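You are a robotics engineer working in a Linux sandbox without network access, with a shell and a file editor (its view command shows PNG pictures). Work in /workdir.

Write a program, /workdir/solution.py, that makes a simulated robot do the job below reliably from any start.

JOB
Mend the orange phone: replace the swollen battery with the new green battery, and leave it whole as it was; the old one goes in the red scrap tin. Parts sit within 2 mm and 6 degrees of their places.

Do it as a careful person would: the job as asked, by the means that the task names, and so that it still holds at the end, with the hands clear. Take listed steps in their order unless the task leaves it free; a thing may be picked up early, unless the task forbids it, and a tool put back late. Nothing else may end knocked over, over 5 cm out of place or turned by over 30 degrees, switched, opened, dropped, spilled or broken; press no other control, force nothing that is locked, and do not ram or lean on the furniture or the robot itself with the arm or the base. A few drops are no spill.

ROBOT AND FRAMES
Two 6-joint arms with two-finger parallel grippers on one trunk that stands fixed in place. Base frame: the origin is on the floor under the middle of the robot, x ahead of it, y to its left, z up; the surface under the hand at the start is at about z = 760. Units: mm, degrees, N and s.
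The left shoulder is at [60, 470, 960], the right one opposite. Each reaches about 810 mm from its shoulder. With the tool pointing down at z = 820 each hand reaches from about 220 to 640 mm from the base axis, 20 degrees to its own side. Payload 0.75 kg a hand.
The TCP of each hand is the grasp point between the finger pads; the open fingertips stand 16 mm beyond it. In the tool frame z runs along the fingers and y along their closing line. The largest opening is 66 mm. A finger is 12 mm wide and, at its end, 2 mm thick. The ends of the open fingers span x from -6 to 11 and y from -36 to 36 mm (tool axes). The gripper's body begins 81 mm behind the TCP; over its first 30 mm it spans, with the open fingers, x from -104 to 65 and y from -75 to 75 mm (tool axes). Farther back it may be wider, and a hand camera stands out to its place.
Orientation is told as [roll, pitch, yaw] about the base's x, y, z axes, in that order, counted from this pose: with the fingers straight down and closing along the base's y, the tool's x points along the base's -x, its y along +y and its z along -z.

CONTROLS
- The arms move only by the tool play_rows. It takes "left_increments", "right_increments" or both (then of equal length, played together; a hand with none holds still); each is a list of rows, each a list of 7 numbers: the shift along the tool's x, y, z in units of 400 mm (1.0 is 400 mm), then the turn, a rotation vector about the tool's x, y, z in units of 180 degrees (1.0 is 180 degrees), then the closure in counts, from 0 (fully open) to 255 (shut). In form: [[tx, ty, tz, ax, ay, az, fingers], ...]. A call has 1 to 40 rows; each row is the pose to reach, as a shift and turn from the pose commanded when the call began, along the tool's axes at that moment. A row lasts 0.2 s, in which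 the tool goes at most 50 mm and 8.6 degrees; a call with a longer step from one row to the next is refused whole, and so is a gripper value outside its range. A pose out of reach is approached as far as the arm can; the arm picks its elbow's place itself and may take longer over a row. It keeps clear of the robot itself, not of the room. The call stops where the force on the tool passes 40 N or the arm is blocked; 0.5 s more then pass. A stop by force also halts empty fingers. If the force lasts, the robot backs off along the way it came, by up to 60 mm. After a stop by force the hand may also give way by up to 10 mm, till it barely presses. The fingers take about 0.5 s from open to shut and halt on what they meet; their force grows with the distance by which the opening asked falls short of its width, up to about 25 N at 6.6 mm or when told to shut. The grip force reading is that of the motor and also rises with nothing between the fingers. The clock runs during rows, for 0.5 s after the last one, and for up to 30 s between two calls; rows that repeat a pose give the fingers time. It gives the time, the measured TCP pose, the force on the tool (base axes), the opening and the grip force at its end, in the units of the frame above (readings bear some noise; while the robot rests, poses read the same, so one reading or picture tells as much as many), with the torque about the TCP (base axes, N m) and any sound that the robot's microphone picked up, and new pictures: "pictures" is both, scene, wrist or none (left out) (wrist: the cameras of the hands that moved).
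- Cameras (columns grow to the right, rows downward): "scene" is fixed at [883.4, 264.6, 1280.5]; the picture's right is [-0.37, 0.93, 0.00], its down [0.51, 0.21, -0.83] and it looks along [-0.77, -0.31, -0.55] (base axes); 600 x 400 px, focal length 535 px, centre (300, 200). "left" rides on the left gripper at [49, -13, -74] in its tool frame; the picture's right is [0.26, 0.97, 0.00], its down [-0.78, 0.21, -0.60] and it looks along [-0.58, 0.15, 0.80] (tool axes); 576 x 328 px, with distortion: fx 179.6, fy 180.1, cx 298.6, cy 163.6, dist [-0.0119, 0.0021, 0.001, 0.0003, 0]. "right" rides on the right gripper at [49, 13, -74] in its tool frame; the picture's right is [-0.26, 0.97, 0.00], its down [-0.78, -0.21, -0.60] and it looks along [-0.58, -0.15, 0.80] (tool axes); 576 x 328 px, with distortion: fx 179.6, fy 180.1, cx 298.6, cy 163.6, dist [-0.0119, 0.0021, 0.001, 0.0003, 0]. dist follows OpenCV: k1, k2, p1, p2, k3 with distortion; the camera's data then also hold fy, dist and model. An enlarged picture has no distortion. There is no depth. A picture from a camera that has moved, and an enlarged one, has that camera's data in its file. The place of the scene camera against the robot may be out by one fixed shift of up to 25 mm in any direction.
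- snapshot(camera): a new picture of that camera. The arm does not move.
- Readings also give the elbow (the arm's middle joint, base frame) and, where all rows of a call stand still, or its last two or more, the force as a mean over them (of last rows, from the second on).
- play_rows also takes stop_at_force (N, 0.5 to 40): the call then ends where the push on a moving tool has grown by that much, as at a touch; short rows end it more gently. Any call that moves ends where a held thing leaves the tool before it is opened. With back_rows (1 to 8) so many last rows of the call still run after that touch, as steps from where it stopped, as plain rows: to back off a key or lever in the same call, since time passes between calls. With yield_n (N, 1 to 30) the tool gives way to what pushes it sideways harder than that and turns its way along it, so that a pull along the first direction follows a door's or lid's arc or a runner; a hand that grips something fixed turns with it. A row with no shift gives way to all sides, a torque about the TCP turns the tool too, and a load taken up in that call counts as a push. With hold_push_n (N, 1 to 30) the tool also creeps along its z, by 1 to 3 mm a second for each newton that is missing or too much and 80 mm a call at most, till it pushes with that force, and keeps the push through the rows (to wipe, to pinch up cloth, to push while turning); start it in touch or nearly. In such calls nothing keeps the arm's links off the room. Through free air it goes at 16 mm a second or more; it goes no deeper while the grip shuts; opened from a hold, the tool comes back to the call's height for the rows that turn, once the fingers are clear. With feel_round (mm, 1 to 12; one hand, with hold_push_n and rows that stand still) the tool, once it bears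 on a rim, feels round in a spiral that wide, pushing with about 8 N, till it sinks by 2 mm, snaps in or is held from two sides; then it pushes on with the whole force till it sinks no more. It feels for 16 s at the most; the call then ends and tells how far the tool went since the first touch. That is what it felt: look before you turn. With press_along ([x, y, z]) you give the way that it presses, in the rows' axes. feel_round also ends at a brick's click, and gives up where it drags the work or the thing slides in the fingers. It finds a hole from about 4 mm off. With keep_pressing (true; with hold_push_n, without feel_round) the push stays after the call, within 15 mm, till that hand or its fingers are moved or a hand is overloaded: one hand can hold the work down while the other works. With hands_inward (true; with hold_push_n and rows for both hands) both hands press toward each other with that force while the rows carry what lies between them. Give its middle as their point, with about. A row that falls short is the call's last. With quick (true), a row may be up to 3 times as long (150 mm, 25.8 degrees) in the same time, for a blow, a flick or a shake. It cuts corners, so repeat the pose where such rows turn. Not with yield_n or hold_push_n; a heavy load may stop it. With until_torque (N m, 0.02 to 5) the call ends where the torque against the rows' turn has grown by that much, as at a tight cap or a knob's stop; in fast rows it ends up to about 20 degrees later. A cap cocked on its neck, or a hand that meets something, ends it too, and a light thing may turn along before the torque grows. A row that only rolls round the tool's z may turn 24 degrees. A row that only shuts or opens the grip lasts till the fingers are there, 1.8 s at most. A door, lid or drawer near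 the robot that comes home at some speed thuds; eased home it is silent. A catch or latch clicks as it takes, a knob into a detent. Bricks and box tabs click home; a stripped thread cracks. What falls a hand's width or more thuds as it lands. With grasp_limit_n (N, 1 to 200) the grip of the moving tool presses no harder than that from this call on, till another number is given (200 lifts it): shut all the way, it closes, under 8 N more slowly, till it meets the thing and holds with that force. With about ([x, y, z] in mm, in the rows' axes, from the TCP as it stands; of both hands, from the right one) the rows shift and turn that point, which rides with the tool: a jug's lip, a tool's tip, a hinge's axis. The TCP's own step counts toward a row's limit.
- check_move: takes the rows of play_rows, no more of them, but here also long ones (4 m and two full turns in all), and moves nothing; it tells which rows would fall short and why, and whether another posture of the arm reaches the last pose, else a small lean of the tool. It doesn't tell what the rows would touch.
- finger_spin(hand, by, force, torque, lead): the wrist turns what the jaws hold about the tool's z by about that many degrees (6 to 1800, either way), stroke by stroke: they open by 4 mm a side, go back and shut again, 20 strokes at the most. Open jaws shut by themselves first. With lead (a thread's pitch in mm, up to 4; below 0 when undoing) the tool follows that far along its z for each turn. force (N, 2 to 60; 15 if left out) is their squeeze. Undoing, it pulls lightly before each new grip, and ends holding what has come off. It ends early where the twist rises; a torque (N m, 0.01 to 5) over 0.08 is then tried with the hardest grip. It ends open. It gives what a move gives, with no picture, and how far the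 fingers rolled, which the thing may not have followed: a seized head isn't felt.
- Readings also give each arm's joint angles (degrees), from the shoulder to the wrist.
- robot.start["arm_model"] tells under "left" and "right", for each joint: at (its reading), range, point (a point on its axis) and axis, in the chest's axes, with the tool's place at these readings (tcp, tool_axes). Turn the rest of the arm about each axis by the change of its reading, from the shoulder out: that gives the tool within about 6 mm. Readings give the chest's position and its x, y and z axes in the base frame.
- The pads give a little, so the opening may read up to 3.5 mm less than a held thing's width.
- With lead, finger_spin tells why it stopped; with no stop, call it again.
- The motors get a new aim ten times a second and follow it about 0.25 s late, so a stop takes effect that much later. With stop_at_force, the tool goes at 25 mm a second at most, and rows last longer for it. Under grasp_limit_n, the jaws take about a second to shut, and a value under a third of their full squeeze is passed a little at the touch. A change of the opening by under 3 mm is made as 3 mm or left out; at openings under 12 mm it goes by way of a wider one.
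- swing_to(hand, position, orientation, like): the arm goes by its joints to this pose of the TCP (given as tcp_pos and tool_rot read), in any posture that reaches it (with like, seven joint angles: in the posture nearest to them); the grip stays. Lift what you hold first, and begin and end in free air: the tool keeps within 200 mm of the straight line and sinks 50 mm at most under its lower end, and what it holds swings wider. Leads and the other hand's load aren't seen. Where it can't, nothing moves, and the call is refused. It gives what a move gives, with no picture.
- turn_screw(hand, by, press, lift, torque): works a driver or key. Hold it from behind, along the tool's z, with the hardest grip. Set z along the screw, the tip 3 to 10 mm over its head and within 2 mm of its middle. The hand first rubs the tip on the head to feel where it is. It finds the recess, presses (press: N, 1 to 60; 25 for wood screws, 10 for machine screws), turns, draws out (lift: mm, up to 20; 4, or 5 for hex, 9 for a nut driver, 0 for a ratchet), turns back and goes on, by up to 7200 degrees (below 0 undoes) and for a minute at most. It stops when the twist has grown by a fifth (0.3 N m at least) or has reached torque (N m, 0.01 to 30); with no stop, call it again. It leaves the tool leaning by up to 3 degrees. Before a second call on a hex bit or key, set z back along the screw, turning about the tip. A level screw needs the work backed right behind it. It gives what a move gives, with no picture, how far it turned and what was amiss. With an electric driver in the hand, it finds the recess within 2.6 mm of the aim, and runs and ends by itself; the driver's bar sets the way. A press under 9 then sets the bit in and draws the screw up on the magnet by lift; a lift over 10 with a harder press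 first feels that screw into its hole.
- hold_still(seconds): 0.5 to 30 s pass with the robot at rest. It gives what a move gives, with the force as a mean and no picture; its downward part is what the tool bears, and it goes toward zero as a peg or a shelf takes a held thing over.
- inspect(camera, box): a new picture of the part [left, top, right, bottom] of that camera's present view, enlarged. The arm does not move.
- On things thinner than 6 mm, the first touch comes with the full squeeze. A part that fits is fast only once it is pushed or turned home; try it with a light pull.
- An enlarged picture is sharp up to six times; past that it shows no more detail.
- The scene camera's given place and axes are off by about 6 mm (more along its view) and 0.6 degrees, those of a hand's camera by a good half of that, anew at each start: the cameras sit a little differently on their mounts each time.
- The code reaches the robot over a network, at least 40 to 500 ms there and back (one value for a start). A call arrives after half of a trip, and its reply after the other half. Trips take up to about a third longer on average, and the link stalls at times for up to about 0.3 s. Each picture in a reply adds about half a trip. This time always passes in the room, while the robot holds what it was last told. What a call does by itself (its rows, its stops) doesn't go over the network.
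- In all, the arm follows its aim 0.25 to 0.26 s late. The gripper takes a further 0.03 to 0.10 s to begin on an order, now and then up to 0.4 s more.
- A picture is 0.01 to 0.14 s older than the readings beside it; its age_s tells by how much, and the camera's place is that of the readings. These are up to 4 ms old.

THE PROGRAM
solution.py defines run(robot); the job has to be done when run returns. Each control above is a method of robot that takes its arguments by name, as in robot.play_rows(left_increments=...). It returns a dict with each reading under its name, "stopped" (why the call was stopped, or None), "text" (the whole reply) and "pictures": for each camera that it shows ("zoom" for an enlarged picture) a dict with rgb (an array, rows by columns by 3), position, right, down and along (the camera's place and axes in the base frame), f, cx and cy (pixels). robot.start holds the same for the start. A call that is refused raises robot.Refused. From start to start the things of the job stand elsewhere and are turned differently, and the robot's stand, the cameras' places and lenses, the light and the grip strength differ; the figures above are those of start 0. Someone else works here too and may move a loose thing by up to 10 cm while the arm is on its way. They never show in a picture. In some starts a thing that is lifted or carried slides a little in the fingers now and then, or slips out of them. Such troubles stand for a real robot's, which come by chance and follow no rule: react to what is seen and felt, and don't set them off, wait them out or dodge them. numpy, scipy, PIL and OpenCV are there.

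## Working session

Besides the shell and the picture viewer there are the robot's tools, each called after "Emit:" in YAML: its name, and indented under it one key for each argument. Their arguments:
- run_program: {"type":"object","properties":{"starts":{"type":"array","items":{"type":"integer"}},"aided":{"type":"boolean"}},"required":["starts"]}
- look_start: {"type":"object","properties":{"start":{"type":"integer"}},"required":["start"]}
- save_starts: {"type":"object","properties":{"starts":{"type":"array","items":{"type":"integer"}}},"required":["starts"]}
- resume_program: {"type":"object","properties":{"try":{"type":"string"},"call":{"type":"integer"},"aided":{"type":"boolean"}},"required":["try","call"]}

Start 0 reads:
time_s: 0.0
left_tcp_pos: [262.0, 123.2, 1089.4]
left_tool_rot: [0.8, 0.4, -0.2]
left_ft_force: [0.7, 0.5, 0.2]
left_torque: [0.03, -0.01, -0.02]
left_opening: 66.0
left_finger_force: 0.1
left_joint angles: [59.8, 9.4, 0.0, 72.4, 0.0, 99.1, 59.6]
left_elbow: [114.1, 377.1, 1246.0]
right_tcp_pos: [273.1, -92.1, 1057.4]
right_tool_rot: [-0.8, 0.5, 0.1]
right_ft_force: [-1.0, 0.2, 0.0]
right_torque: [-0.05, -0.04, -0.02]
right_opening: 66.0
right_finger_force: 0.1
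right_joint angles: [60.6, 15.6, 0.0, 69.7, 0.1, 95.6, 60.4]
right_elbow: [128.1, -350.0, 1233.0]
chest position: [-0.2, 0.0, 959.9]
chest axes: [[1.0, -0.0002, 0.0], [0.0002, 1.0, 0.0], [0.0, 0.0, 1.0]]
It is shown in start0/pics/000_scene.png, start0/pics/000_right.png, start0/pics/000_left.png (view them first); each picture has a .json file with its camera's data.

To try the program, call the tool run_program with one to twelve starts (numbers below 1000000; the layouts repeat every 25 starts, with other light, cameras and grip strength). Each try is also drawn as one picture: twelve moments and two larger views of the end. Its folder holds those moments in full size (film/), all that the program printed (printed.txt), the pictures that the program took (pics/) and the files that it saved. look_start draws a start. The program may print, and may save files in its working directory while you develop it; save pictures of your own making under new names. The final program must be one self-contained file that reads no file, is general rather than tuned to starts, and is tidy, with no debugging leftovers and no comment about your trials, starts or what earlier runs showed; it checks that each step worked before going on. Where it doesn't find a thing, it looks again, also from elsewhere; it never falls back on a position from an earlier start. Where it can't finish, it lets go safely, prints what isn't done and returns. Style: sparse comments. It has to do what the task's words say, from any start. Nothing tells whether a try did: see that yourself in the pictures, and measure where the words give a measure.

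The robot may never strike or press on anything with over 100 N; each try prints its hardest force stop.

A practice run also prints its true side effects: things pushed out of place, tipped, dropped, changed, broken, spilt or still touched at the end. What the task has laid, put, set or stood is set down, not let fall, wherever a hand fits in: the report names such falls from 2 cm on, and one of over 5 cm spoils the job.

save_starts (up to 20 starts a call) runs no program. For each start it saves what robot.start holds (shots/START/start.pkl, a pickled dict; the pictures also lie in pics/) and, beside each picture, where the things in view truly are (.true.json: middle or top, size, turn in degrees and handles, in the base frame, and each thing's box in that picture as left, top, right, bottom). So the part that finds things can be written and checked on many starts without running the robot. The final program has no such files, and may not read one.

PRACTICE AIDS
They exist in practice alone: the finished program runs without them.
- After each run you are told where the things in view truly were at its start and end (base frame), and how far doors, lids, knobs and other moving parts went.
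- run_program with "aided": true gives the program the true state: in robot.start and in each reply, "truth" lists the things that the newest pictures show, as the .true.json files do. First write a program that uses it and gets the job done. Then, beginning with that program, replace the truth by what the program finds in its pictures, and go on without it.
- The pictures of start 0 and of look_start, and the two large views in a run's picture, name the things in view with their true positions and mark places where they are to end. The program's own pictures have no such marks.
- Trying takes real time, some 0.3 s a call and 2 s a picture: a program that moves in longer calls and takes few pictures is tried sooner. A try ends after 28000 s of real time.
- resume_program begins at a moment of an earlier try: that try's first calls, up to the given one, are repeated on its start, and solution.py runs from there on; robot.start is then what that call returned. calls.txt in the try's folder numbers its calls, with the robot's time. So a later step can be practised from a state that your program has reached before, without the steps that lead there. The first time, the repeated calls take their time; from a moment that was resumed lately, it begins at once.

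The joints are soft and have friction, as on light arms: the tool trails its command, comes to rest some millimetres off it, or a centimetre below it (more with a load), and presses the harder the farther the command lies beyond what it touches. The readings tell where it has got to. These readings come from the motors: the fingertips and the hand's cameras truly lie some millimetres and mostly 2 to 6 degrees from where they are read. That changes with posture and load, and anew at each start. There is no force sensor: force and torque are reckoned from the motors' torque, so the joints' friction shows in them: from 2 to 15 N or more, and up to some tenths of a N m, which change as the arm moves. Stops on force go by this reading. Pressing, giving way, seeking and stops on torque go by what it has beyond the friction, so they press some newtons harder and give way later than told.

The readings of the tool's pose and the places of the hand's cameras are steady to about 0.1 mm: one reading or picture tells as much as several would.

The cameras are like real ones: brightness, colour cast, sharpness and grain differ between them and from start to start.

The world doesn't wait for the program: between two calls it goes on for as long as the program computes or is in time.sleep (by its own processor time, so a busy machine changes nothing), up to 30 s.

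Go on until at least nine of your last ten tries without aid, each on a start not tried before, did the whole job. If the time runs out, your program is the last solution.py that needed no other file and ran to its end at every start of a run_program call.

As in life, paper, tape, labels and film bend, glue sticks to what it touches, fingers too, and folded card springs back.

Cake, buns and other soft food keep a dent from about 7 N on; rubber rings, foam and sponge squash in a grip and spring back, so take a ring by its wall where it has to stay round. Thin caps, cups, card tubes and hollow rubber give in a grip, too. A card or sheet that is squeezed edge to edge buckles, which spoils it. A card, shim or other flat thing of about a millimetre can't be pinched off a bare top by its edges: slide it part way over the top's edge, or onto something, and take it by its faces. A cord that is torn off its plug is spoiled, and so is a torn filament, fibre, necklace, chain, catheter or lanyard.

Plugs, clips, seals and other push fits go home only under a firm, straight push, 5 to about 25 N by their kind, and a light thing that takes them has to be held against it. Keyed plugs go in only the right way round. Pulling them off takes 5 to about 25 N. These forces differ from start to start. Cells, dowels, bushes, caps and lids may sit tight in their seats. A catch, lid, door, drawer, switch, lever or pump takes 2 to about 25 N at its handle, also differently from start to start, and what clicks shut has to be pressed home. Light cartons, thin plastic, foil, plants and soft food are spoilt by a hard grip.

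```bash
cd /workdir; ls -laR . | head -50; cat start0/pics/*.json; nproc; free -g; python3 -c "import cv2, scipy, numpy; print(cv2.__version__, scipy.__version__, numpy.__version__)"
```

```text
.:
total 16
drwxr-xr-x  4 agent agent 4096 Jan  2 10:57 .
drwxr-xr-x 22 root  root  4096 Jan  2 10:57 ..
drwxr-xr-x  2 agent agent 4096 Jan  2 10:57 pics
drwxr-xr-x  3 agent agent 4096 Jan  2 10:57 start0

./pics:
total 8
drwxr-xr-x 2 agent agent 4096 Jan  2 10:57 .
drwxr-xr-x 4 agent agent 4096 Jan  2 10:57 ..

./start0:
total 12
drwxr-xr-x 3 agent agent 4096 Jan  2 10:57 .
drwxr-xr-x 4 agent agent 4096 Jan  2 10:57 ..
drwxr-xr-x 2 agent agent 4096 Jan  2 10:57 pics

./start0/pics:
total 880
drwxr-xr-x 2 agent agent   4096 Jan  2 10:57 .
drwxr-xr-x 3 agent agent   4096 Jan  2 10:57 ..
-rw-r--r-- 1 agent agent    272 Jan  1  1970 000_left.json
-rw-r--r-- 1 agent agent 293337 Jan  1  1970 000_left.png
-rw-r--r-- 1 agent agent    275 Jan  1  1970 000_right.json
-rw-r--r-- 1 agent agent 248195 Jan  1  1970 000_right.png
-rw-r--r-- 1 agent agent    196 Jan  1  1970 000_scene.json
-rw-r--r-- 1 agent agent 334801 Jan  1  1970 000_scene.png
{"position": [214.0, 109.3, 1161.9], "right": [-0.2532, 0.9673, 0.0167], "down": [0.7796, 0.1937, 0.5955], "along": [0.5729, 0.1638, -0.8032], "f": 179.6, "cx": 298.6, "cy": 163.6, "fy": 180.1, "dist": [-0.0119, 0.0021, 0.001, 0.0003, 0], "model": "radial", "age_s": 0.02}{"position": [225.1, -77.9, 1133.3], "right": [0.2537, 0.9672, -0.0134], "down": [0.7804, -0.1966, 0.5935], "along": [0.5714, -0.1611, -0.8047], "f": 179.6, "cx": 298.6, "cy": 163.6, "fy": 180.1, "dist": [-0.0119, 0.0021, 0.001, 0.0003, 0], "model": "radial", "age_s": 0.028}{"position": [883.4, 264.6, 1280.5], "right": [-0.3739, 0.9275, 0.0], "down": [0.5116, 0.2063, -0.8341], "along":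 [-0.7736, -0.3119, -0.5516], "f": 534.6, "cx": 300.0, "cy": 200.0, "age_s": 0.095}2
               total        used        free      shared  buff/cache   available
Mem:               3           0           3           0           0           3
Swap:              0           0           0
4.12.0 1.16.1 2.3.5
```

View /workdir/start0/pics/000_scene.png

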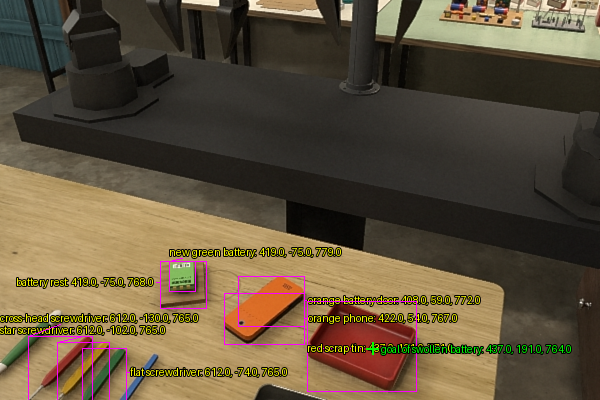

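View /workdir/start0/pics/000_right.png

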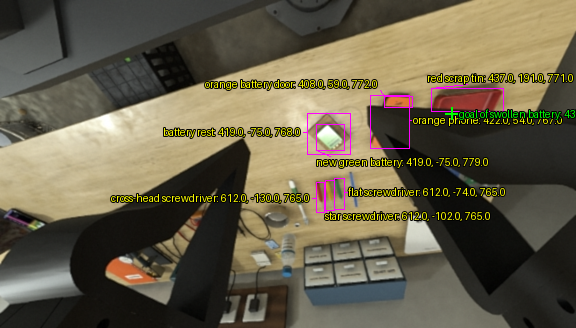

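View /workdir/start0/pics/000_left.png

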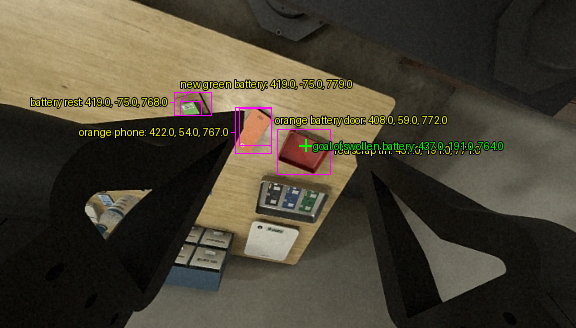

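Emit:
save_starts:
  starts: [0,1,2,3,4,5,6,7,8,9,10,11]

```text
shots/0: start.pkl, pics/000_scene.true.json, pics/000_right.true.json, pics/000_left.true.json
shots/1: start.pkl, pics/000_scene.true.json, pics/000_right.true.json, pics/000_left.true.json
shots/2: start.pkl, pics/000_scene.true.json, pics/000_right.true.json, pics/000_left.true.json
shots/3: start.pkl, pics/000_scene.true.json, pics/000_right.true.json, pics/000_left.true.json
shots/4: start.pkl, pics/000_scene.true.json, pics/000_right.true.json, pics/000_left.true.json
shots/5: start.pkl, pics/000_scene.true.json, pics/000_right.true.json, pics/000_left.true.json
shots/6: start.pkl, pics/000_scene.true.json, pics/000_right.true.json, pics/000_left.true.json
shots/7: start.pkl, pics/000_scene.true.json, pics/000_right.true.json, pics/000_left.true.json
shots/8: start.pkl, pics/000_scene.true.json, pics/000_right.true.json, pics/000_left.true.json
shots/9: start.pkl, pics/000_scene.true.json, pics/000_right.true.json, pics/000_left.true.json
shots/10: start.pkl, pics/000_scene.true.json, pics/000_right.true.json, pics/000_left.true.json
shots/11: start.pkl, pics/000_scene.true.json, pics/000_right.true.json, pics/000_left.true.json
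```

Emit:
look_start:
  start: 1

```text
time_s: 0.0
left_tcp_pos: [307.0, 175.1, 1079.4]
left_tool_rot: [0.7, 0.7, -0.2]
left_ft_force: [-0.7, 0.7, -1.2]
left_torque: [0.0, -0.01, 0.0]
left_opening: 66.0
left_finger_force: 0.1
left_joint angles: [50.0, 5.7, 0.0, 79.2, 0.1, 96.0, 49.8]
left_elbow: [117.0, 402.0, 1252.9]
right_tcp_pos: [270.3, -101.4, 1066.0]
right_tool_rot: [-0.8, 0.3, 0.1]
right_ft_force: [0.5, -0.4, -0.8]
right_torque: [-0.02, -0.03, 0.01]
right_opening: 66.0
right_finger_force: 0.1
right_joint angles: [60.4, 13.7, 0.0, 71.0, -0.1, 96.2, 60.2]
right_elbow: [123.9, -357.8, 1236.9]
chest position: [-0.1, 0.0, 960.3]
chest axes: [[1.0, -0.0002, 0.0], [0.0002, 1.0, 0.0], [0.0, 0.0, 1.0]]
pictures: runs/002_start1/pics/000_scene.png, runs/002_start1/pics/000_right.png, runs/002_start1/pics/000_left.png
```

```bash
cd /workdir; ls shots/0 shots/0/pics; for i in 0 1; do cat shots/$i/pics/000_scene.true.json; echo; done; cat shots/0/pics/000_right.true.json; python3 -c "
import pickle
d=pickle.load(open('shots/0/start.pkl','rb'))
for k,v in d.items():
    if k!='pictures': print(k,':',v)
print({k:list(v) for k,v in d['pictures'].items()})
"
```

```text
shots/0:
pics
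start.pkl

shots/0/pics:
000_left.json
000_left.png
000_left.true.json
000_right.json
000_right.png
000_right.true.json
000_scene.json
000_scene.png
000_scene.true.json
{"time_s": 0.0, "things": [{"name": "orange phone", "centre": [422.0, 54.0, 767.0], "size": [48.0, 112.0, 14.0], "yaw": -109.0, "tilt": 0, "foot_top_z": [760.0, 774.0], "box": [224, 293, 304, 344]}, {"name": "new green battery", "centre": [419.0, -75.0, 779.0], "size": [34.0, 53.0, 5.0], "yaw": -59.0, "tilt": 0, "foot_top_z": [776.0, 781.0], "box": [169, 261, 195, 291]}, {"name": "orange battery door", "centre": [408.0, 59.0, 772.0], "size": [50.0, 82.0, 5.0], "yaw": -109.0, "tilt": 0, "foot_top_z": [769.0, 774.0], "box": [238, 276, 304, 326]}, {"name": "red scrap tin", "top": [437.0, 191.0, 764.0], "size": [100.0, 80.0], "yaw": -97.0}, {"name": "battery rest", "centre": [419.0, -75.0, 768.0], "size": [60.0, 80.0, 16.0], "yaw": -59.0, "tilt": 0, "foot_top_z": [760.0, 776.0], "box": [160, 261, 206, 308]}, {"name": "red scrap tin", "centre": [437.0, 191.0, 771.0], "size": [110.0, 90.0, 22.0], "yaw": -97.0, "tilt": 0, "foot_top_z": [760.0, 782.0], "box": [307, 301, 416, 391]}, {"name": "star screwdriver", "centre": [612.0, -102.0, 765.0], "size": [124.0, 12.0, 11.0], "yaw": 1.0, "tilt": 0, "foot_top_z": [760.0, 771.0], "box": [57, 342, 109, 400]}, {"name": "flat screwdriver", "centre": [612.0, -74.0, 765.0], "size": [124.0, 12.0, 11.0], "yaw": 4.0, "tilt": 0, "foot_top_z": [760.0, 771.0], "box": [82, 348, 126, 400]}, {"name": "cross-head screwdriver", "centre": [612.0, -130.0, 765.0], "size": [124.0, 12.0, 11.0], "yaw": -2.0, "tilt": 0, "foot_top_z": [760.0, 771.0], "box": [28, 336, 92, 400]}]}
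{"time_s": 0.0, "things": [{"name": "orange phone", "centre": [401.0, 51.0, 767.0], "size": [48.0, 112.0, 14.0], "yaw": -93.0, "tilt": 0, "foot_top_z": [760.0, 774.0], "box": [188, 294, 271, 333]}, {"name": "new green battery", "centre": [378.0, -91.0, 779.0], "size": [34.0, 53.0, 5.0], "yaw": -107.0, "tilt": 0, "foot_top_z": [776.0, 781.0], "box": [172, 226, 210, 250]}, {"name": "orange battery door", "centre": [386.0, 52.0, 772.0], "size": [50.0, 82.0, 5.0], "yaw": -93.0, "tilt": 0, "foot_top_z": [769.0, 774.0], "box": [205, 273, 271, 320]}, {"name": "red scrap tin", "top": [416.0, 177.0, 764.0], "size": [100.0, 80.0], "yaw": 42.0}, {"name": "battery rest", "centre": [378.0, -91.0, 768.0], "size": [60.0, 80.0, 16.0], "yaw": -107.0, "tilt": 0, "foot_top_z": [760.0, 776.0], "box": [163, 226, 222, 265]}, {"name": "red scrap tin", "centre": [416.0, 177.0, 771.0], "size": [110.0, 90.0, 22.0], "yaw": 42.0, "tilt": 0, "foot_top_z": [760.0, 782.0], "box": [232, 320, 318, 400]}]}
{"time_s": 0.0, "things": [{"name": "orange phone", "centre": [422.0, 54.0, 767.0], "size": [48.0, 112.0, 14.0], "yaw": -109.0, "tilt": 0, "foot_top_z": [760.0, 774.0], "box": [370, 95, 409, 148]}, {"name": "new green battery", "centre": [419.0, -75.0, 779.0], "size": [34.0, 53.0, 5.0], "yaw": -59.0, "tilt": 0, "foot_top_z": [776.0, 781.0], "box": [316, 124, 344, 150]}, {"name": "orange battery door", "centre": [408.0, 59.0, 772.0], "size": [50.0, 82.0, 5.0], "yaw": -109.0, "tilt": 0, "foot_top_z": [769.0, 774.0], "box": [384, 96, 412, 107]}, {"name": "red scrap tin", "top": [437.0, 191.0, 764.0], "size": [100.0, 80.0], "yaw": -97.0}, {"name": "battery rest", "centre": [419.0, -75.0, 768.0], "size": [60.0, 80.0, 16.0], "yaw": -59.0, "tilt": 0, "foot_top_z": [760.0, 776.0], "box": [307, 113, 350, 154]},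 {"name": "red scrap tin", "centre": [437.0, 191.0, 771.0], "size": [110.0, 90.0, 22.0], "yaw": -97.0, "tilt": 0, "foot_top_z": [760.0, 782.0], "box": [431, 88, 503, 111]}, {"name": "star screwdriver", "centre": [612.0, -102.0, 765.0], "size": [124.0, 12.0, 11.0], "yaw": 1.0, "tilt": 0, "foot_top_z": [760.0, 771.0], "box": [325, 180, 334, 210]}, {"name": "flat screwdriver", "centre": [612.0, -74.0, 765.0], "size": [124.0, 12.0, 11.0], "yaw": 4.0, "tilt": 0, "foot_top_z": [760.0, 771.0], "box": [334, 178, 344, 209]}, {"name": "cross-head screwdriver", "centre": [612.0, -130.0, 765.0], "size": [124.0, 12.0, 11.0], "yaw": -2.0, "tilt": 0, "foot_top_z": [760.0, 771.0], "box": [316, 182, 324, 212]}]}stopped : None
text : time_s: 0.0
left_tcp_pos: [262.0, 123.2, 1089.4]
left_tool_rot: [0.8, 0.4, -0.2]
left_ft_force: [0.7, 0.5, 0.2]
left_torque: [0.03, -0.01, -0.02]
left_opening: 66.0
left_finger_force: 0.1
left_joint angles: [59.8, 9.4, 0.0, 72.4, 0.0, 99.1, 59.6]
left_elbow: [114.1, 377.1, 1246.0]
right_tcp_pos: [273.1, -92.1, 1057.4]
right_tool_rot: [-0.8, 0.5, 0.1]
right_ft_force: [-1.0, 0.2, 0.0]
right_torque: [-0.05, -0.04, -0.02]
right_opening: 66.0
right_finger_force: 0.1
right_joint angles: [60.6, 15.6, 0.0, 69.7, 0.1, 95.6, 60.4]
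right_elbow: [128.1, -350.0, 1233.0]
chest position: [-0.2, 0.0, 959.9]
chest axes: [[1.0, -0.0002, 0.0], [0.0002, 1.0, 0.0], [0.0, 0.0, 1.0]]
time_s : 0.0
left_tcp_pos : [262.0, 123.2, 1089.4]
left_tool_rot : [0.8, 0.4, -0.2]
left_ft_force : [0.7, 0.5, 0.2]
left_torque : [0.03, -0.01, -0.02]
left_opening : 66.0
left_finger_force : 0.1
left_joint angles : [59.8, 9.4, 0.0, 72.4, 0.0, 99.1, 59.6]
left_elbow : [114.1, 377.1, 1246.0]
right_tcp_pos : [273.1, -92.1, 1057.4]
right_tool_rot : [-0.8, 0.5, 0.1]
right_ft_force : [-1.0, 0.2, 0.0]
right_torque : [-0.05, -0.04, -0.02]
right_opening : 66.0
right_finger_force : 0.1
right_joint angles : [60.6, 15.6, 0.0, 69.7, 0.1, 95.6, 60.4]
right_elbow : [128.1, -350.0, 1233.0]
chest position : [-0.2, 0.0, 959.9]
chest axes : [[1.0, -0.0002, 0.0], [0.0002, 1.0, 0.0], [0.0, 0.0, 1.0]]
arm_model : {'left': {'at': [59.82, 9.38, 0.0, 72.41, -0.04, 99.13, 59.58], 'range': [[-175.0, 175.0], [-104.0, 70.0], [0.0, 0.0], [2.0, 178.0], [-175.0, 175.0], [-105.0, 126.0], [-175.0, 175.0]], 'point': [[60.0, 470.0, -48.0], [60.0, 470.0, 0.0], [60.0, 470.0, 0.0], [114.1, 377.0, 286.3], [213.6, 205.8, 314.9], [263.4, 120.3, 329.2], [262.6, 121.8, 224.4]], 'axis': [[0.0, 0.0, -1.0], [0.8645, 0.5027, 0.0], [0.0, 0.0, 0.0], [0.8645, 0.5027, 0.0], [-0.4975, 0.8556, -0.1429], [0.8644, 0.5028, 0.0007], [0.0074, -0.0142, 0.9999]], 'slides': [False, False, False, False, False, False, False], 'tcp': [262.0, 123.1, 129.4], 'tool_axes': [[-1.0, 0.0032, 0.0067], [0.0033, 0.9999, 0.0141], [-0.0067, 0.0142, -0.9999]]}, 'right': {'at': [60.56, 15.62, 0.0, 69.72, 0.09, 95.58, 60.42], 'range': [[-175.0, 175.0], [-104.0, 70.0], [0.0, 0.0], [2.0, 178.0], [-175.0, 175.0], [-105.0, 126.0], [-175.0, 175.0]], 'point': [[60.0, -470.0, -48.1], [60.0, -470.0, 0.0], [60.0, -470.0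, 0.0], [127.9, -349.7, 272.9], [225.9, -176.1, 289.2], [274.9, -89.3, 297.3], [273.9, -90.7, 192.6]], 'axis': [[0.0, 0.0, 1.0], [-0.8708, 0.4916, 0.0], [0.0, 0.0, 0.0], [-0.8708, 0.4916, 0.0], [0.4899, 0.868, 0.0813], [-0.8709, 0.4915, 0.0015], [-0.0092, -0.0132, -0.9999]], 'slides': [False, False, False, False, False, False, False], 'tcp': [273.1, -92.0, 97.6], 'tool_axes': [[-1.0, -0.0017, 0.0084], [-0.0018, 0.9999, -0.0132], [-0.0084, -0.0132, -0.9999]]}}
{'scene': ['position', 'right', 'down', 'along', 'f', 'cx', 'cy', 'age_s', 'rgb'], 'right': ['position', 'right', 'down', 'along', 'f', 'cx', 'cy', 'fy', 'dist', 'model', 'age_s', 'rgb'], 'left': ['position', 'right', 'down', 'along', 'f', 'cx', 'cy', 'fy', 'dist', 'model', 'age_s', 'rgb']}
```

```bash
cd /workdir; python3 -c "
import cv2,numpy as np
ims=[cv2.imread(f'shots/{i}/pics/000_scene.png') for i in range(12)]
m=np.vstack([np.hstack(ims[r*3:r*3+3]) for r in range(4)])
cv2.imwrite('pics/m.png',m)
"
```

```text
(no output)
```

View /workdir/pics/m.png

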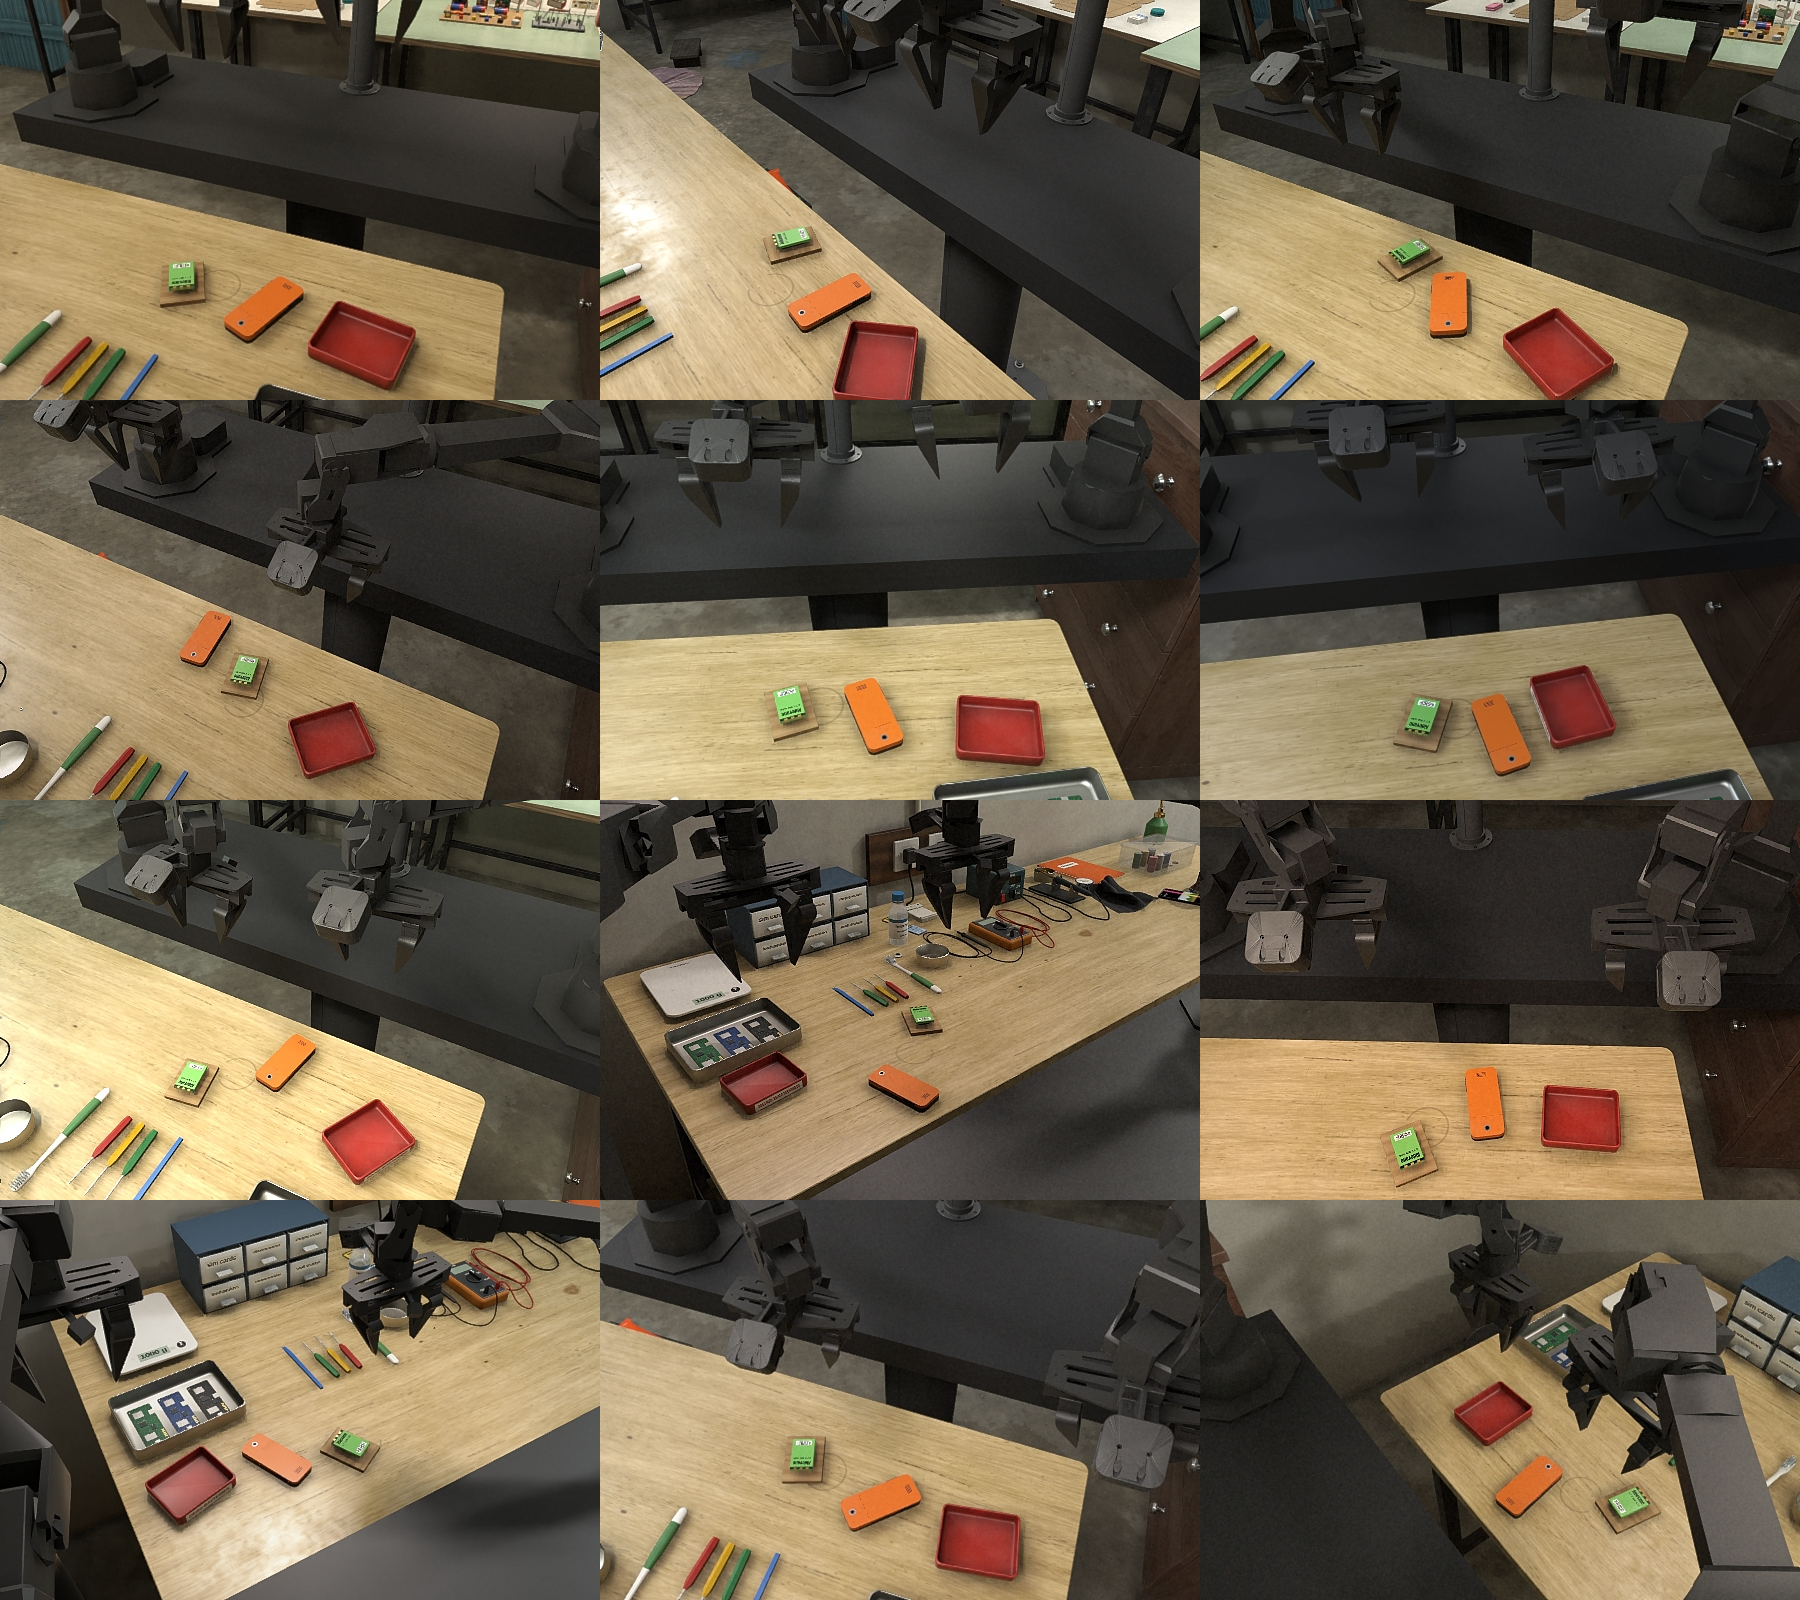

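Emit:
save_starts:
  starts: [12,13,14,15,16,17,18,19,20,21,22,23,24]

```text
shots/12: start.pkl, pics/000_scene.true.json, pics/000_right.true.json, pics/000_left.true.json
shots/13: start.pkl, pics/000_scene.true.json, pics/000_right.true.json, pics/000_left.true.json
shots/14: start.pkl, pics/000_scene.true.json, pics/000_right.true.json, pics/000_left.true.json
shots/15: start.pkl, pics/000_scene.true.json, pics/000_right.true.json, pics/000_left.true.json
shots/16: start.pkl, pics/000_scene.true.json, pics/000_right.true.json, pics/000_left.true.json
shots/17: start.pkl, pics/000_scene.true.json, pics/000_right.true.json, pics/000_left.true.json
shots/18: start.pkl, pics/000_scene.true.json, pics/000_right.true.json, pics/000_left.true.json
shots/19: start.pkl, pics/000_scene.true.json, pics/000_right.true.json, pics/000_left.true.json
shots/20: start.pkl, pics/000_scene.true.json, pics/000_right.true.json, pics/000_left.true.json
shots/21: start.pkl, pics/000_scene.true.json, pics/000_right.true.json, pics/000_left.true.json
shots/22: start.pkl, pics/000_scene.true.json, pics/000_right.true.json, pics/000_left.true.json
shots/23: start.pkl, pics/000_scene.true.json, pics/000_right.true.json, pics/000_left.true.json
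shots/24: start.pkl, pics/000_scene.true.json, pics/000_right.true.json, pics/000_left.true.json
```

```bash
cd /workdir; python3 -c "
import json,glob,pickle
for i in range(25):
    seen={}
    for c in ['scene','left','right']:
        try: t=json.load(open(f'shots/{i}/pics/000_{c}.true.json'))
        except Exception as e: continue
        for th in t['things']:
            if 'centre' in th: seen[th['name']]=th
    s=''
    for n in ['orange phone','new green battery','red scrap tin']:
        if n in seen: s+=f\"{n[:6]} {seen[n]['centre']} {seen[n]['yaw']:6} | \"
    d=pickle.load(open(f'shots/{i}/start.pkl','rb'))
    print(i,s,d['pictures']['scene']['position'],d['pictures']['scene']['f'], set(seen)-{'orange phone','new green battery','red scrap tin','battery rest','orange battery door','star screwdriver','flat screwdriver','cross-head screwdriver'})
"
```

```text
0 orange [422.0, 54.0, 767.0] -109.0 | new gr [419.0, -75.0, 779.0]  -59.0 | red sc [437.0, 191.0, 771.0]  -97.0 |  [ 883.4  264.6 1280.5] 534.6 set()
1 orange [401.0, 51.0, 767.0]  -93.0 | new gr [378.0, -91.0, 779.0] -107.0 | red sc [416.0, 177.0, 771.0]   42.0 |  [ 666.4  501.5 1309.4] 528.9 set()
2 orange [379.0, 154.0, 767.0]  -57.0 | new gr [327.0, 46.0, 779.0] -109.0 | red sc [391.0, 320.0, 771.0] -116.0 |  [ 806.5  484.2 1277.5] 526.9 {'scrap circuit board', 'cleaning brush', 'scrap tray', 'plastic pry tool', 'loudspeaker', 'small steel dish'}
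3 orange [378.0, -152.0, 767.0]  -83.0 | new gr [411.0, -50.0, 779.0]  -75.0 | red sc [451.0, 126.0, 771.0]  -44.0 |  [ 755.2  224.6 1432.7] 473.7 {'scrap circuit board', 'cleaning brush', 'plastic pry tool', 'scrap tray'}
4 orange [425.0, 42.0, 767.0]  -72.0 | new gr [408.0, -69.0, 779.0]  -75.0 | red sc [464.0, 205.0, 771.0] -100.0 |  [ 870.1   35.6 1362.8] 530.2 {'scrap circuit board', 'cleaning brush', 'scrap tray', 'plastic pry tool', 'small steel dish'}
5 orange [435.0, 28.0, 767.0]  -78.0 | new gr [402.0, -73.0, 779.0] -110.0 | red sc [409.0, 131.0, 771.0]    7.0 |  [ 799.8  -28.5 1394.5] 525.4 {'scrap circuit board', 'plastic pry tool', 'scrap tray'}
6 orange [345.0, 34.0, 767.0]  -99.0 | new gr [451.0, -84.0, 779.0]  -80.0 | red sc [417.0, 211.0, 771.0]  151.0 |  [ 776.7  276.4 1441.5] 495.7 {'scrap circuit board', 'cleaning brush', 'scrap tray', 'plastic pry tool', 'small steel dish'}
7 orange [330.0, 47.0, 767.0]  -75.0 | new gr [466.0, -98.0, 779.0] -114.0 | red sc [469.0, 219.0, 771.0]  -84.0 |  [-218.2  438.3 1338.7] 549.5 {'scrap circuit board', 'cleaning brush', 'scrap tray', 'plastic pry tool', 'small steel dish'}
8 orange [361.0, 53.0, 767.0]  -81.0 | new gr [440.0, -50.0, 779.0]  -65.0 | red sc [385.0, 192.0, 771.0]  -94.0 |  [ 741.1   81.9 1476. ] 529.6 {'scrap circuit board', 'cleaning brush', 'scrap tray', 'plastic pry tool', 'small steel dish'}
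9 orange [381.0, 163.0, 767.0]  -66.0 | new gr [343.0, 48.0, 779.0]  -62.0 | red sc [400.0, 299.0, 771.0]  -75.0 |  [-135.6  398.1 1465.3] 549.5 {'scrap circuit board', 'cleaning brush', 'scrap tray', 'plastic pry tool', 'loudspeaker', 'small steel dish'}
10 orange [422.0, 70.0, 767.0] -136.0 | new gr [393.0, -68.0, 779.0]  -70.0 | red sc [433.0, 219.0, 771.0]  -81.0 |  [ 721.8  210.3 1498.1] 531.2 {'scrap circuit board', 'cleaning brush', 'scrap tray', 'plastic pry tool', 'small steel dish'}
11 orange [343.0, 28.0, 767.0]  -81.0 | new gr [438.0, -91.0, 779.0] -102.0 | red sc [387.0, 179.0, 771.0] -176.0 |  [  15.3 -315.7 1501.8] 549.5 {'scrap circuit board', 'cleaning brush', 'scrap tray', 'kitchen scale tare button', 'plastic pry tool'}
12 orange [419.0, 60.0, 767.0]  -68.0 | new gr [393.0, -43.0, 779.0]  -67.0 | red sc [410.0, 190.0, 771.0]  164.0 |  [ 766.6  458.1 1266.3] 549.5 {'scrap circuit board', 'cleaning brush', 'scrap tray', 'plastic pry tool', 'small steel dish'}
13 orange [416.0, 51.0, 767.0]  -75.0 | new gr [458.0, -59.0, 779.0]  -68.0 | red sc [452.0, 196.0, 771.0]   21.0 |  [ 820.2    5.9 1446.2] 535.0 {'scrap circuit board', 'cleaning brush', 'scrap tray', 'kitchen scale tare button', 'plastic pry tool'}
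14 orange [395.0, 55.0, 767.0]  -80.0 | new gr [382.0, -97.0, 779.0] -101.0 | red sc [461.0, 210.0, 771.0] -101.0 |  [ 839.2 -122.9 1371.3] 549.5 {'scrap circuit board', 'scrap tray'}
15 orange [348.0, 165.0, 767.0]  -75.0 | new gr [305.0, 15.0, 779.0] -112.0 | red sc [388.0, 311.0, 771.0]  -89.0 |  [-313.1  358.5 1324.7] 549.5 {'scrap circuit board', 'cleaning brush', 'plastic pry tool', 'scrap tray'}
16 orange [467.0, 67.0, 767.0]  -94.0 | new gr [444.0, -80.0, 779.0]  -80.0 | red sc [519.0, 204.0, 771.0]  116.0 |  [ 930.5  347.2 1271.8] 512.7 {'scrap circuit board', 'cleaning brush', 'scrap tray', 'plastic pry tool', 'small steel dish'}
17 orange [372.0, 79.0, 767.0] -100.0 | new gr [433.0, -54.0, 779.0]  -62.0 | red sc [379.0, 195.0, 771.0]  -78.0 |  [ 717.5  412.9 1414.8] 549.5 {'scrap circuit board', 'cleaning brush', 'scrap tray', 'plastic pry tool', 'small steel dish'}
18 orange [418.0, 41.0, 767.0]  -95.0 | new gr [375.0, -51.0, 779.0] -112.0 | red sc [432.0, 188.0, 771.0]  138.0 |  [ 667.6 -363.5 1302.3] 549.5 {'scrap circuit board', 'plastic pry tool', 'scrap tray'}
19 orange [437.0, 65.0, 767.0] -109.0 | new gr [431.0, -64.0, 779.0]  -97.0 | red sc [424.0, 198.0, 771.0]  -81.0 |  [ 737.5   62.6 1482.9] 549.5 {'scrap circuit board', 'cleaning brush', 'scrap tray', 'plastic pry tool', 'small steel dish'}
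20 orange [355.0, 20.0, 767.0]  -85.0 | new gr [418.0, -71.0, 779.0] -119.0 | red sc [395.0, 124.0, 771.0] -169.0 |  [ 748.8   49.3 1427.7] 506.7 {'scrap circuit board', 'cleaning brush', 'scrap tray', 'plastic pry tool', 'small steel dish'}
21 orange [339.0, 82.0, 767.0]  -77.0 | new gr [319.0, -72.0, 779.0]  -94.0 | red sc [461.0, 185.0, 771.0]  -89.0 |  [ -25.3  370.4 1490.3] 549.5 {'scrap circuit board', 'cleaning brush', 'scrap tray', 'plastic pry tool', 'small steel dish'}
22 orange [314.0, 23.0, 767.0]  -89.0 | new gr [426.0, -74.0, 779.0]  -91.0 | red sc [324.0, 136.0, 771.0]   31.0 |  [ 676.9   83.1 1493.7] 524.5 {'scrap circuit board', 'cleaning brush', 'scrap tray', 'plastic pry tool', 'small steel dish'}
23 orange [454.0, 95.0, 767.0]  -79.0 | new gr [479.0, -75.0, 779.0]  -75.0 | red sc [456.0, 226.0, 771.0]  -96.0 |  [ 890.5  383.3 1276. ] 549.5 {'scrap circuit board', 'scrap tray'}
24 orange [350.0, -36.0, 767.0]  -90.0 | new gr [488.0, 155.0, 779.0]  -86.0 | red sc [361.0, 151.0, 771.0] -170.0 |  [-148.9  468.5 1273.8] 549.5 {'cleaning brush', 'plastic pry tool', 'small steel dish'}
```

```bash
mkdir -p /workdir/dev; cd /workdir; cat > dev/base.py <<'EOF'
import numpy as np
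import cv2
from scipy.spatial.transform import Rotation as Rot

R0 = np.diag([-1.0, 1.0, -1.0])

def rpy_to_R(rpy):
    return Rot.from_euler('xyz', rpy, degrees=True).as_matrix() @ R0

def R_to_rpy(R):
    return Rot.from_matrix(R @ R0).as_euler('xyz', degrees=True)

class Arm:
    def __init__(s, robot, side, r):
        s.robot, s.side = robot, side
        s.upd(r)
        s.cp, s.cR = s.p.copy(), s.R.copy()
        s.g = 0
    def upd(s, r):
        s.r = r
        s.p = np.array(r[s.side + '_tcp_pos'], float)
        s.R = rpy_to_R(r[s.side + '_tool_rot'])
        s.f = np.array(r[s.side + '_ft_force'], float)
        s.open = r[s.side + '_opening']
    def rows(s, p, R, g, v=40, w=7.5, hold=0, n=None):
        d = s.cR.T @ (np.asarray(p, float) - s.cp)
        rv = Rot.from_matrix(s.cR.T @ R).as_rotvec(degrees=True)
        if n is None:
            n = max(1, int(np.ceil(max(np.linalg.norm(d) / v, np.linalg.norm(rv) / w))))
        rows = [list(d * k / n / 400) + list(rv * k / n / 180) + [g] for k in range(1, n + 1)]
        return rows + [rows[-1]] * hold
    def go(s, p=None, R=None, g=None, v=40, w=7.5, hold=0, n=None, **kw):
        p = s.cp if p is None else np.asarray(p, float)
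        R = s.cR if R is None else R
        g = s.g if g is None else g
        rows = s.rows(p, R, g, v, w, hold, n)
        r = s.robot.play_rows(**{s.side + '_increments': [[float(x) for x in q] for q in rows]}, **kw)
        s.upd(r)
        s.cp, s.cR, s.g = p.copy(), R.copy(), g
        print(s.side, 'cmd', np.round(p, 1), np.round(R_to_rpy(R), 1), g, '-> at', s.p, r[s.side + '_tool_rot'], 'F', s.f, 'open', s.open, r[s.side + '_finger_force'], r['stopped'], 't', r['time_s'])
        return r

def project(pic, P):
    d = np.asarray(P, float) - np.array(pic['position'])
    x, y, z = d @ np.array(pic['right']), d @ np.array(pic['down']), d @ np.array(pic['along'])
    return np.stack([pic['cx'] + pic['f'] * x / z, pic['cy'] + pic.get('fy', pic['f']) * y / z], -1)

def thing(r, name):
    for t in r['truth']:
        if t['name'] == name and 'centre' in t:
            return t
EOF
cat > dev/e1.py <<'EOF'
def run(robot):
    st = robot.start
    print(type(st['truth']), str(st['truth'])[:1500])
    ph = thing(st, 'orange phone'); c = np.array(ph['centre'])
    sc = st['pictures']['scene']
    u, v = project(sc, c)
    r = robot.inspect(camera='scene', box=[int(u - 60), int(v - 40), int(u + 60), int(v + 40)])
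    print({k: v for k, v in r['pictures']['zoom'].items() if k != 'rgb'}, r['pictures']['zoom']['rgb'].shape)
    print(r['text'])
    L = Arm(robot, 'left', st); Rr = Arm(robot, 'right', st)
    L.go(L.cp + [0, 150, 0])
    yaw = ph['yaw'] + 90
    for z, pitch in ((900, 0), (830, 0), (830, 35)):
        r = Rr.go([c[0], c[1], z], rpy_to_R([0, pitch, yaw]), hold=3, pictures='both')
        print(r['text'])
        print(r['truth'])
        pic = r['pictures']['right']
        u, v = project(pic, c)
        h = 60 if z > 850 else 100
        r = robot.inspect(camera='right', box=[int(u - h * 1.3), int(v - h), int(u + h * 1.3), int(v + h)])
        print({k: v for k, v in r['pictures']['zoom'].items() if k != 'rgb'}, r['pictures']['zoom']['rgb'].shape)
EOF
cat dev/base.py dev/e1.py > solution.py
```

```text
(no output)
```

Emit:
run_program:
  starts: [0]
  aided: true

```text
start 0: the program ran to its end; ended at 10 s after 8 calls; force stops 0; side effects: none; picture: runs/004_start0/film.png
truly, at the start (base frame, mm): orange phone middle [422.0, 54.0, 767.0], turned -109.0 degrees; new green battery middle [419.0, -75.0, 779.0], turned -59.0 degrees; orange battery door middle [408.0, 59.0, 772.0], turned -109.0 degrees; red scrap tin top [437.0, 191.0, 764.0], turned -97.0 degrees; battery rest middle [419.0, -75.0, 768.0], turned -59.0 degrees; red scrap tin middle [437.0, 191.0, 771.0], turned -97.0 degrees; star screwdriver middle [612.0, -102.0, 765.0], turned 1.0 degrees; flat screwdriver middle [612.0, -74.0, 765.0], turned 4.0 degrees; cross-head screwdriver middle [612.0, -130.0, 765.0], turned -2.0 degrees
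truly, at the end (base frame, mm): orange phone middle [422.0, 54.0, 767.0], turned -109.0 degrees; new green battery middle [419.0, -75.0, 779.0], turned -59.0 degrees; orange battery door middle [408.0, 59.0, 772.0], turned -109.0 degrees; red scrap tin top [437.0, 191.0, 764.0], turned -97.0 degrees; battery rest middle [419.0, -75.0, 768.0], turned -59.0 degrees; red scrap tin middle [437.0, 191.0, 771.0], turned -97.0 degrees; flat screwdriver middle [612.0, -74.0, 765.0], turned 4.0 degrees; plastic pry tool middle [610.0, -35.0, 762.0], turned 2.0 degrees; star screwdriver middle [612.0, -102.0, 765.0], turned 1.0 degrees; cross-head screwdriver middle [612.0, -130.0, 765.0], turned -2.0 degrees; scrap circuit board middle [613.0, 155.0, 765.0], turned -87.0 degrees; cleaning brush middle [620.0, -195.0, 768.0], turned 0.0 degrees; scrap tray middle [610.0, 210.0, 775.0], turned -87.0 degrees; scrap circuit board middle [610.0, 211.0, 765.0], turned -87.0 degrees; scrap circuit board middle [607.0, 267.0, 765.0], turned -87.0 degrees; small steel dish middle [650.0, -275.0, 774.0], turned -90.0 degrees
: [48.0, 112.0, 14.0], 'yaw': -109.0, 'tilt': 0, 'foot_top_z': [760.0, 774.0]}, {'name': 'new green battery', 'centre': [419.0, -75.0, 779.0], 'size': [34.0, 53.0, 5.0], 'yaw': -59.0, 'tilt': 0, 'foot_top_z': [776.0, 781.0]}, {'name': 'orange battery door', 'centre': [408.0, 59.0, 772.0], 'size': [50.0, 82.0, 5.0], 'yaw': -109.0, 'tilt': 0, 'foot_top_z': [769.0, 774.0]}, {'name': 'red scrap tin', 'top': [437.0, 191.0, 764.0], 'size': [100.0, 80.0], 'yaw': -97.0}, {'name': 'battery rest', 'centre': [419.0, -75.0, 768.0], 'size': [60.0, 80.0, 16.0], 'yaw': -59.0, 'tilt': 0, 'foot_top_z': [760.0, 776.0]}, {'name': 'red scrap tin', 'centre': [437.0, 191.0, 771.0], 'size':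 [110.0, 90.0, 22.0], 'yaw': -97.0, 'tilt': 0, 'foot_top_z': [760.0, 782.0]}, {'name': 'flat screwdriver', 'centre': [612.0, -74.0, 765.0], 'size': [124.0, 12.0, 11.0], 'yaw': 4.0, 'tilt': 0, 'foot_top_z': [760.0, 771.0]}, {'name': 'plastic pry tool', 'centre': [610.0, -35.0, 762.0], 'size': [140.0, 8.0, 5.0], 'yaw': 2.0, 'tilt': 0, 'foot_top_z': [760.0, 765.0]}, {'name': 'star screwdriver', 'centre': [612.0, -102.0, 765.0], 'size': [124.0, 12.0, 11.0], 'yaw': 1.0, 'tilt': 0, 'foot_top_z': [760.0, 771.0]}, {'name': 'cross-head screwdriver', 'centre': [612.0, -130.0, 765.0], 'size': [124.0, 12.0, 11.0], 'yaw': -2.0, 'tilt': 0, 'foot_top_z': [760.0, 771.0]}, {'name': 'scrap circuit board', 'centre': [613.0, 155.0, 765.0], 'size': [42.0, 96.0, 2.0], 'yaw': -87.0, 'tilt': 0, 'foot_top_z': [764.0, 766.0]}, {'name': 'cleaning brush', 'centre': [620.0, -195.0, 768.0], 'size': [190.0, 15.0, 17.0], 'yaw': 0.0, 'tilt': 0, 'foot_top_z': [760.0, 777.0], 'handles': [[582.0, -195.0, 764.0]]}, {'name': 'scrap tray', 'centre': [610.0, 210.0, 775.0], 'size': [200.0, 140.0, 30.0], 'yaw': -87.0, 'tilt': 0, 'foot_top_z': [760.0, 790.0]}, {'name': 'scrap circuit board', 'centre': [610.0, 211.0, 765.0], 'size': [42.0, 96.0, 2.0], 'yaw': -87.0, 'tilt': 0, 'foot_top_z': [764.0, 766.0]}, {'name': 'scrap circuit board', 'centre': [607.0, 267.0, 765.0], 'size': [42.0, 96.0, 2.0], 'yaw': -87.0, 'tilt': 0, 'foot_top_z': [764.0, 766.0]}, {'name': 'small steel dish', 'centre': [650.0, -275.0, 774.0], 'size': [76.0, 74.0, 28.0], 'yaw': -90.0, 'tilt': 0, 'foot_top_z': [760.0, 788.0]}]
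{'position': array([354.4,  26.2, 967.6]), 'right': array([ 0.4595,  0.8854, -0.0703]), 'down': array([ 0.8409, -0.4081,  0.3556]), 'along': array([ 0.2861, -0.2225, -0.932 ]), 'f': 289.8, 'cx': 185.4, 'cy': 202.4, 'age_s': 0.046} (326, 576, 3)
```

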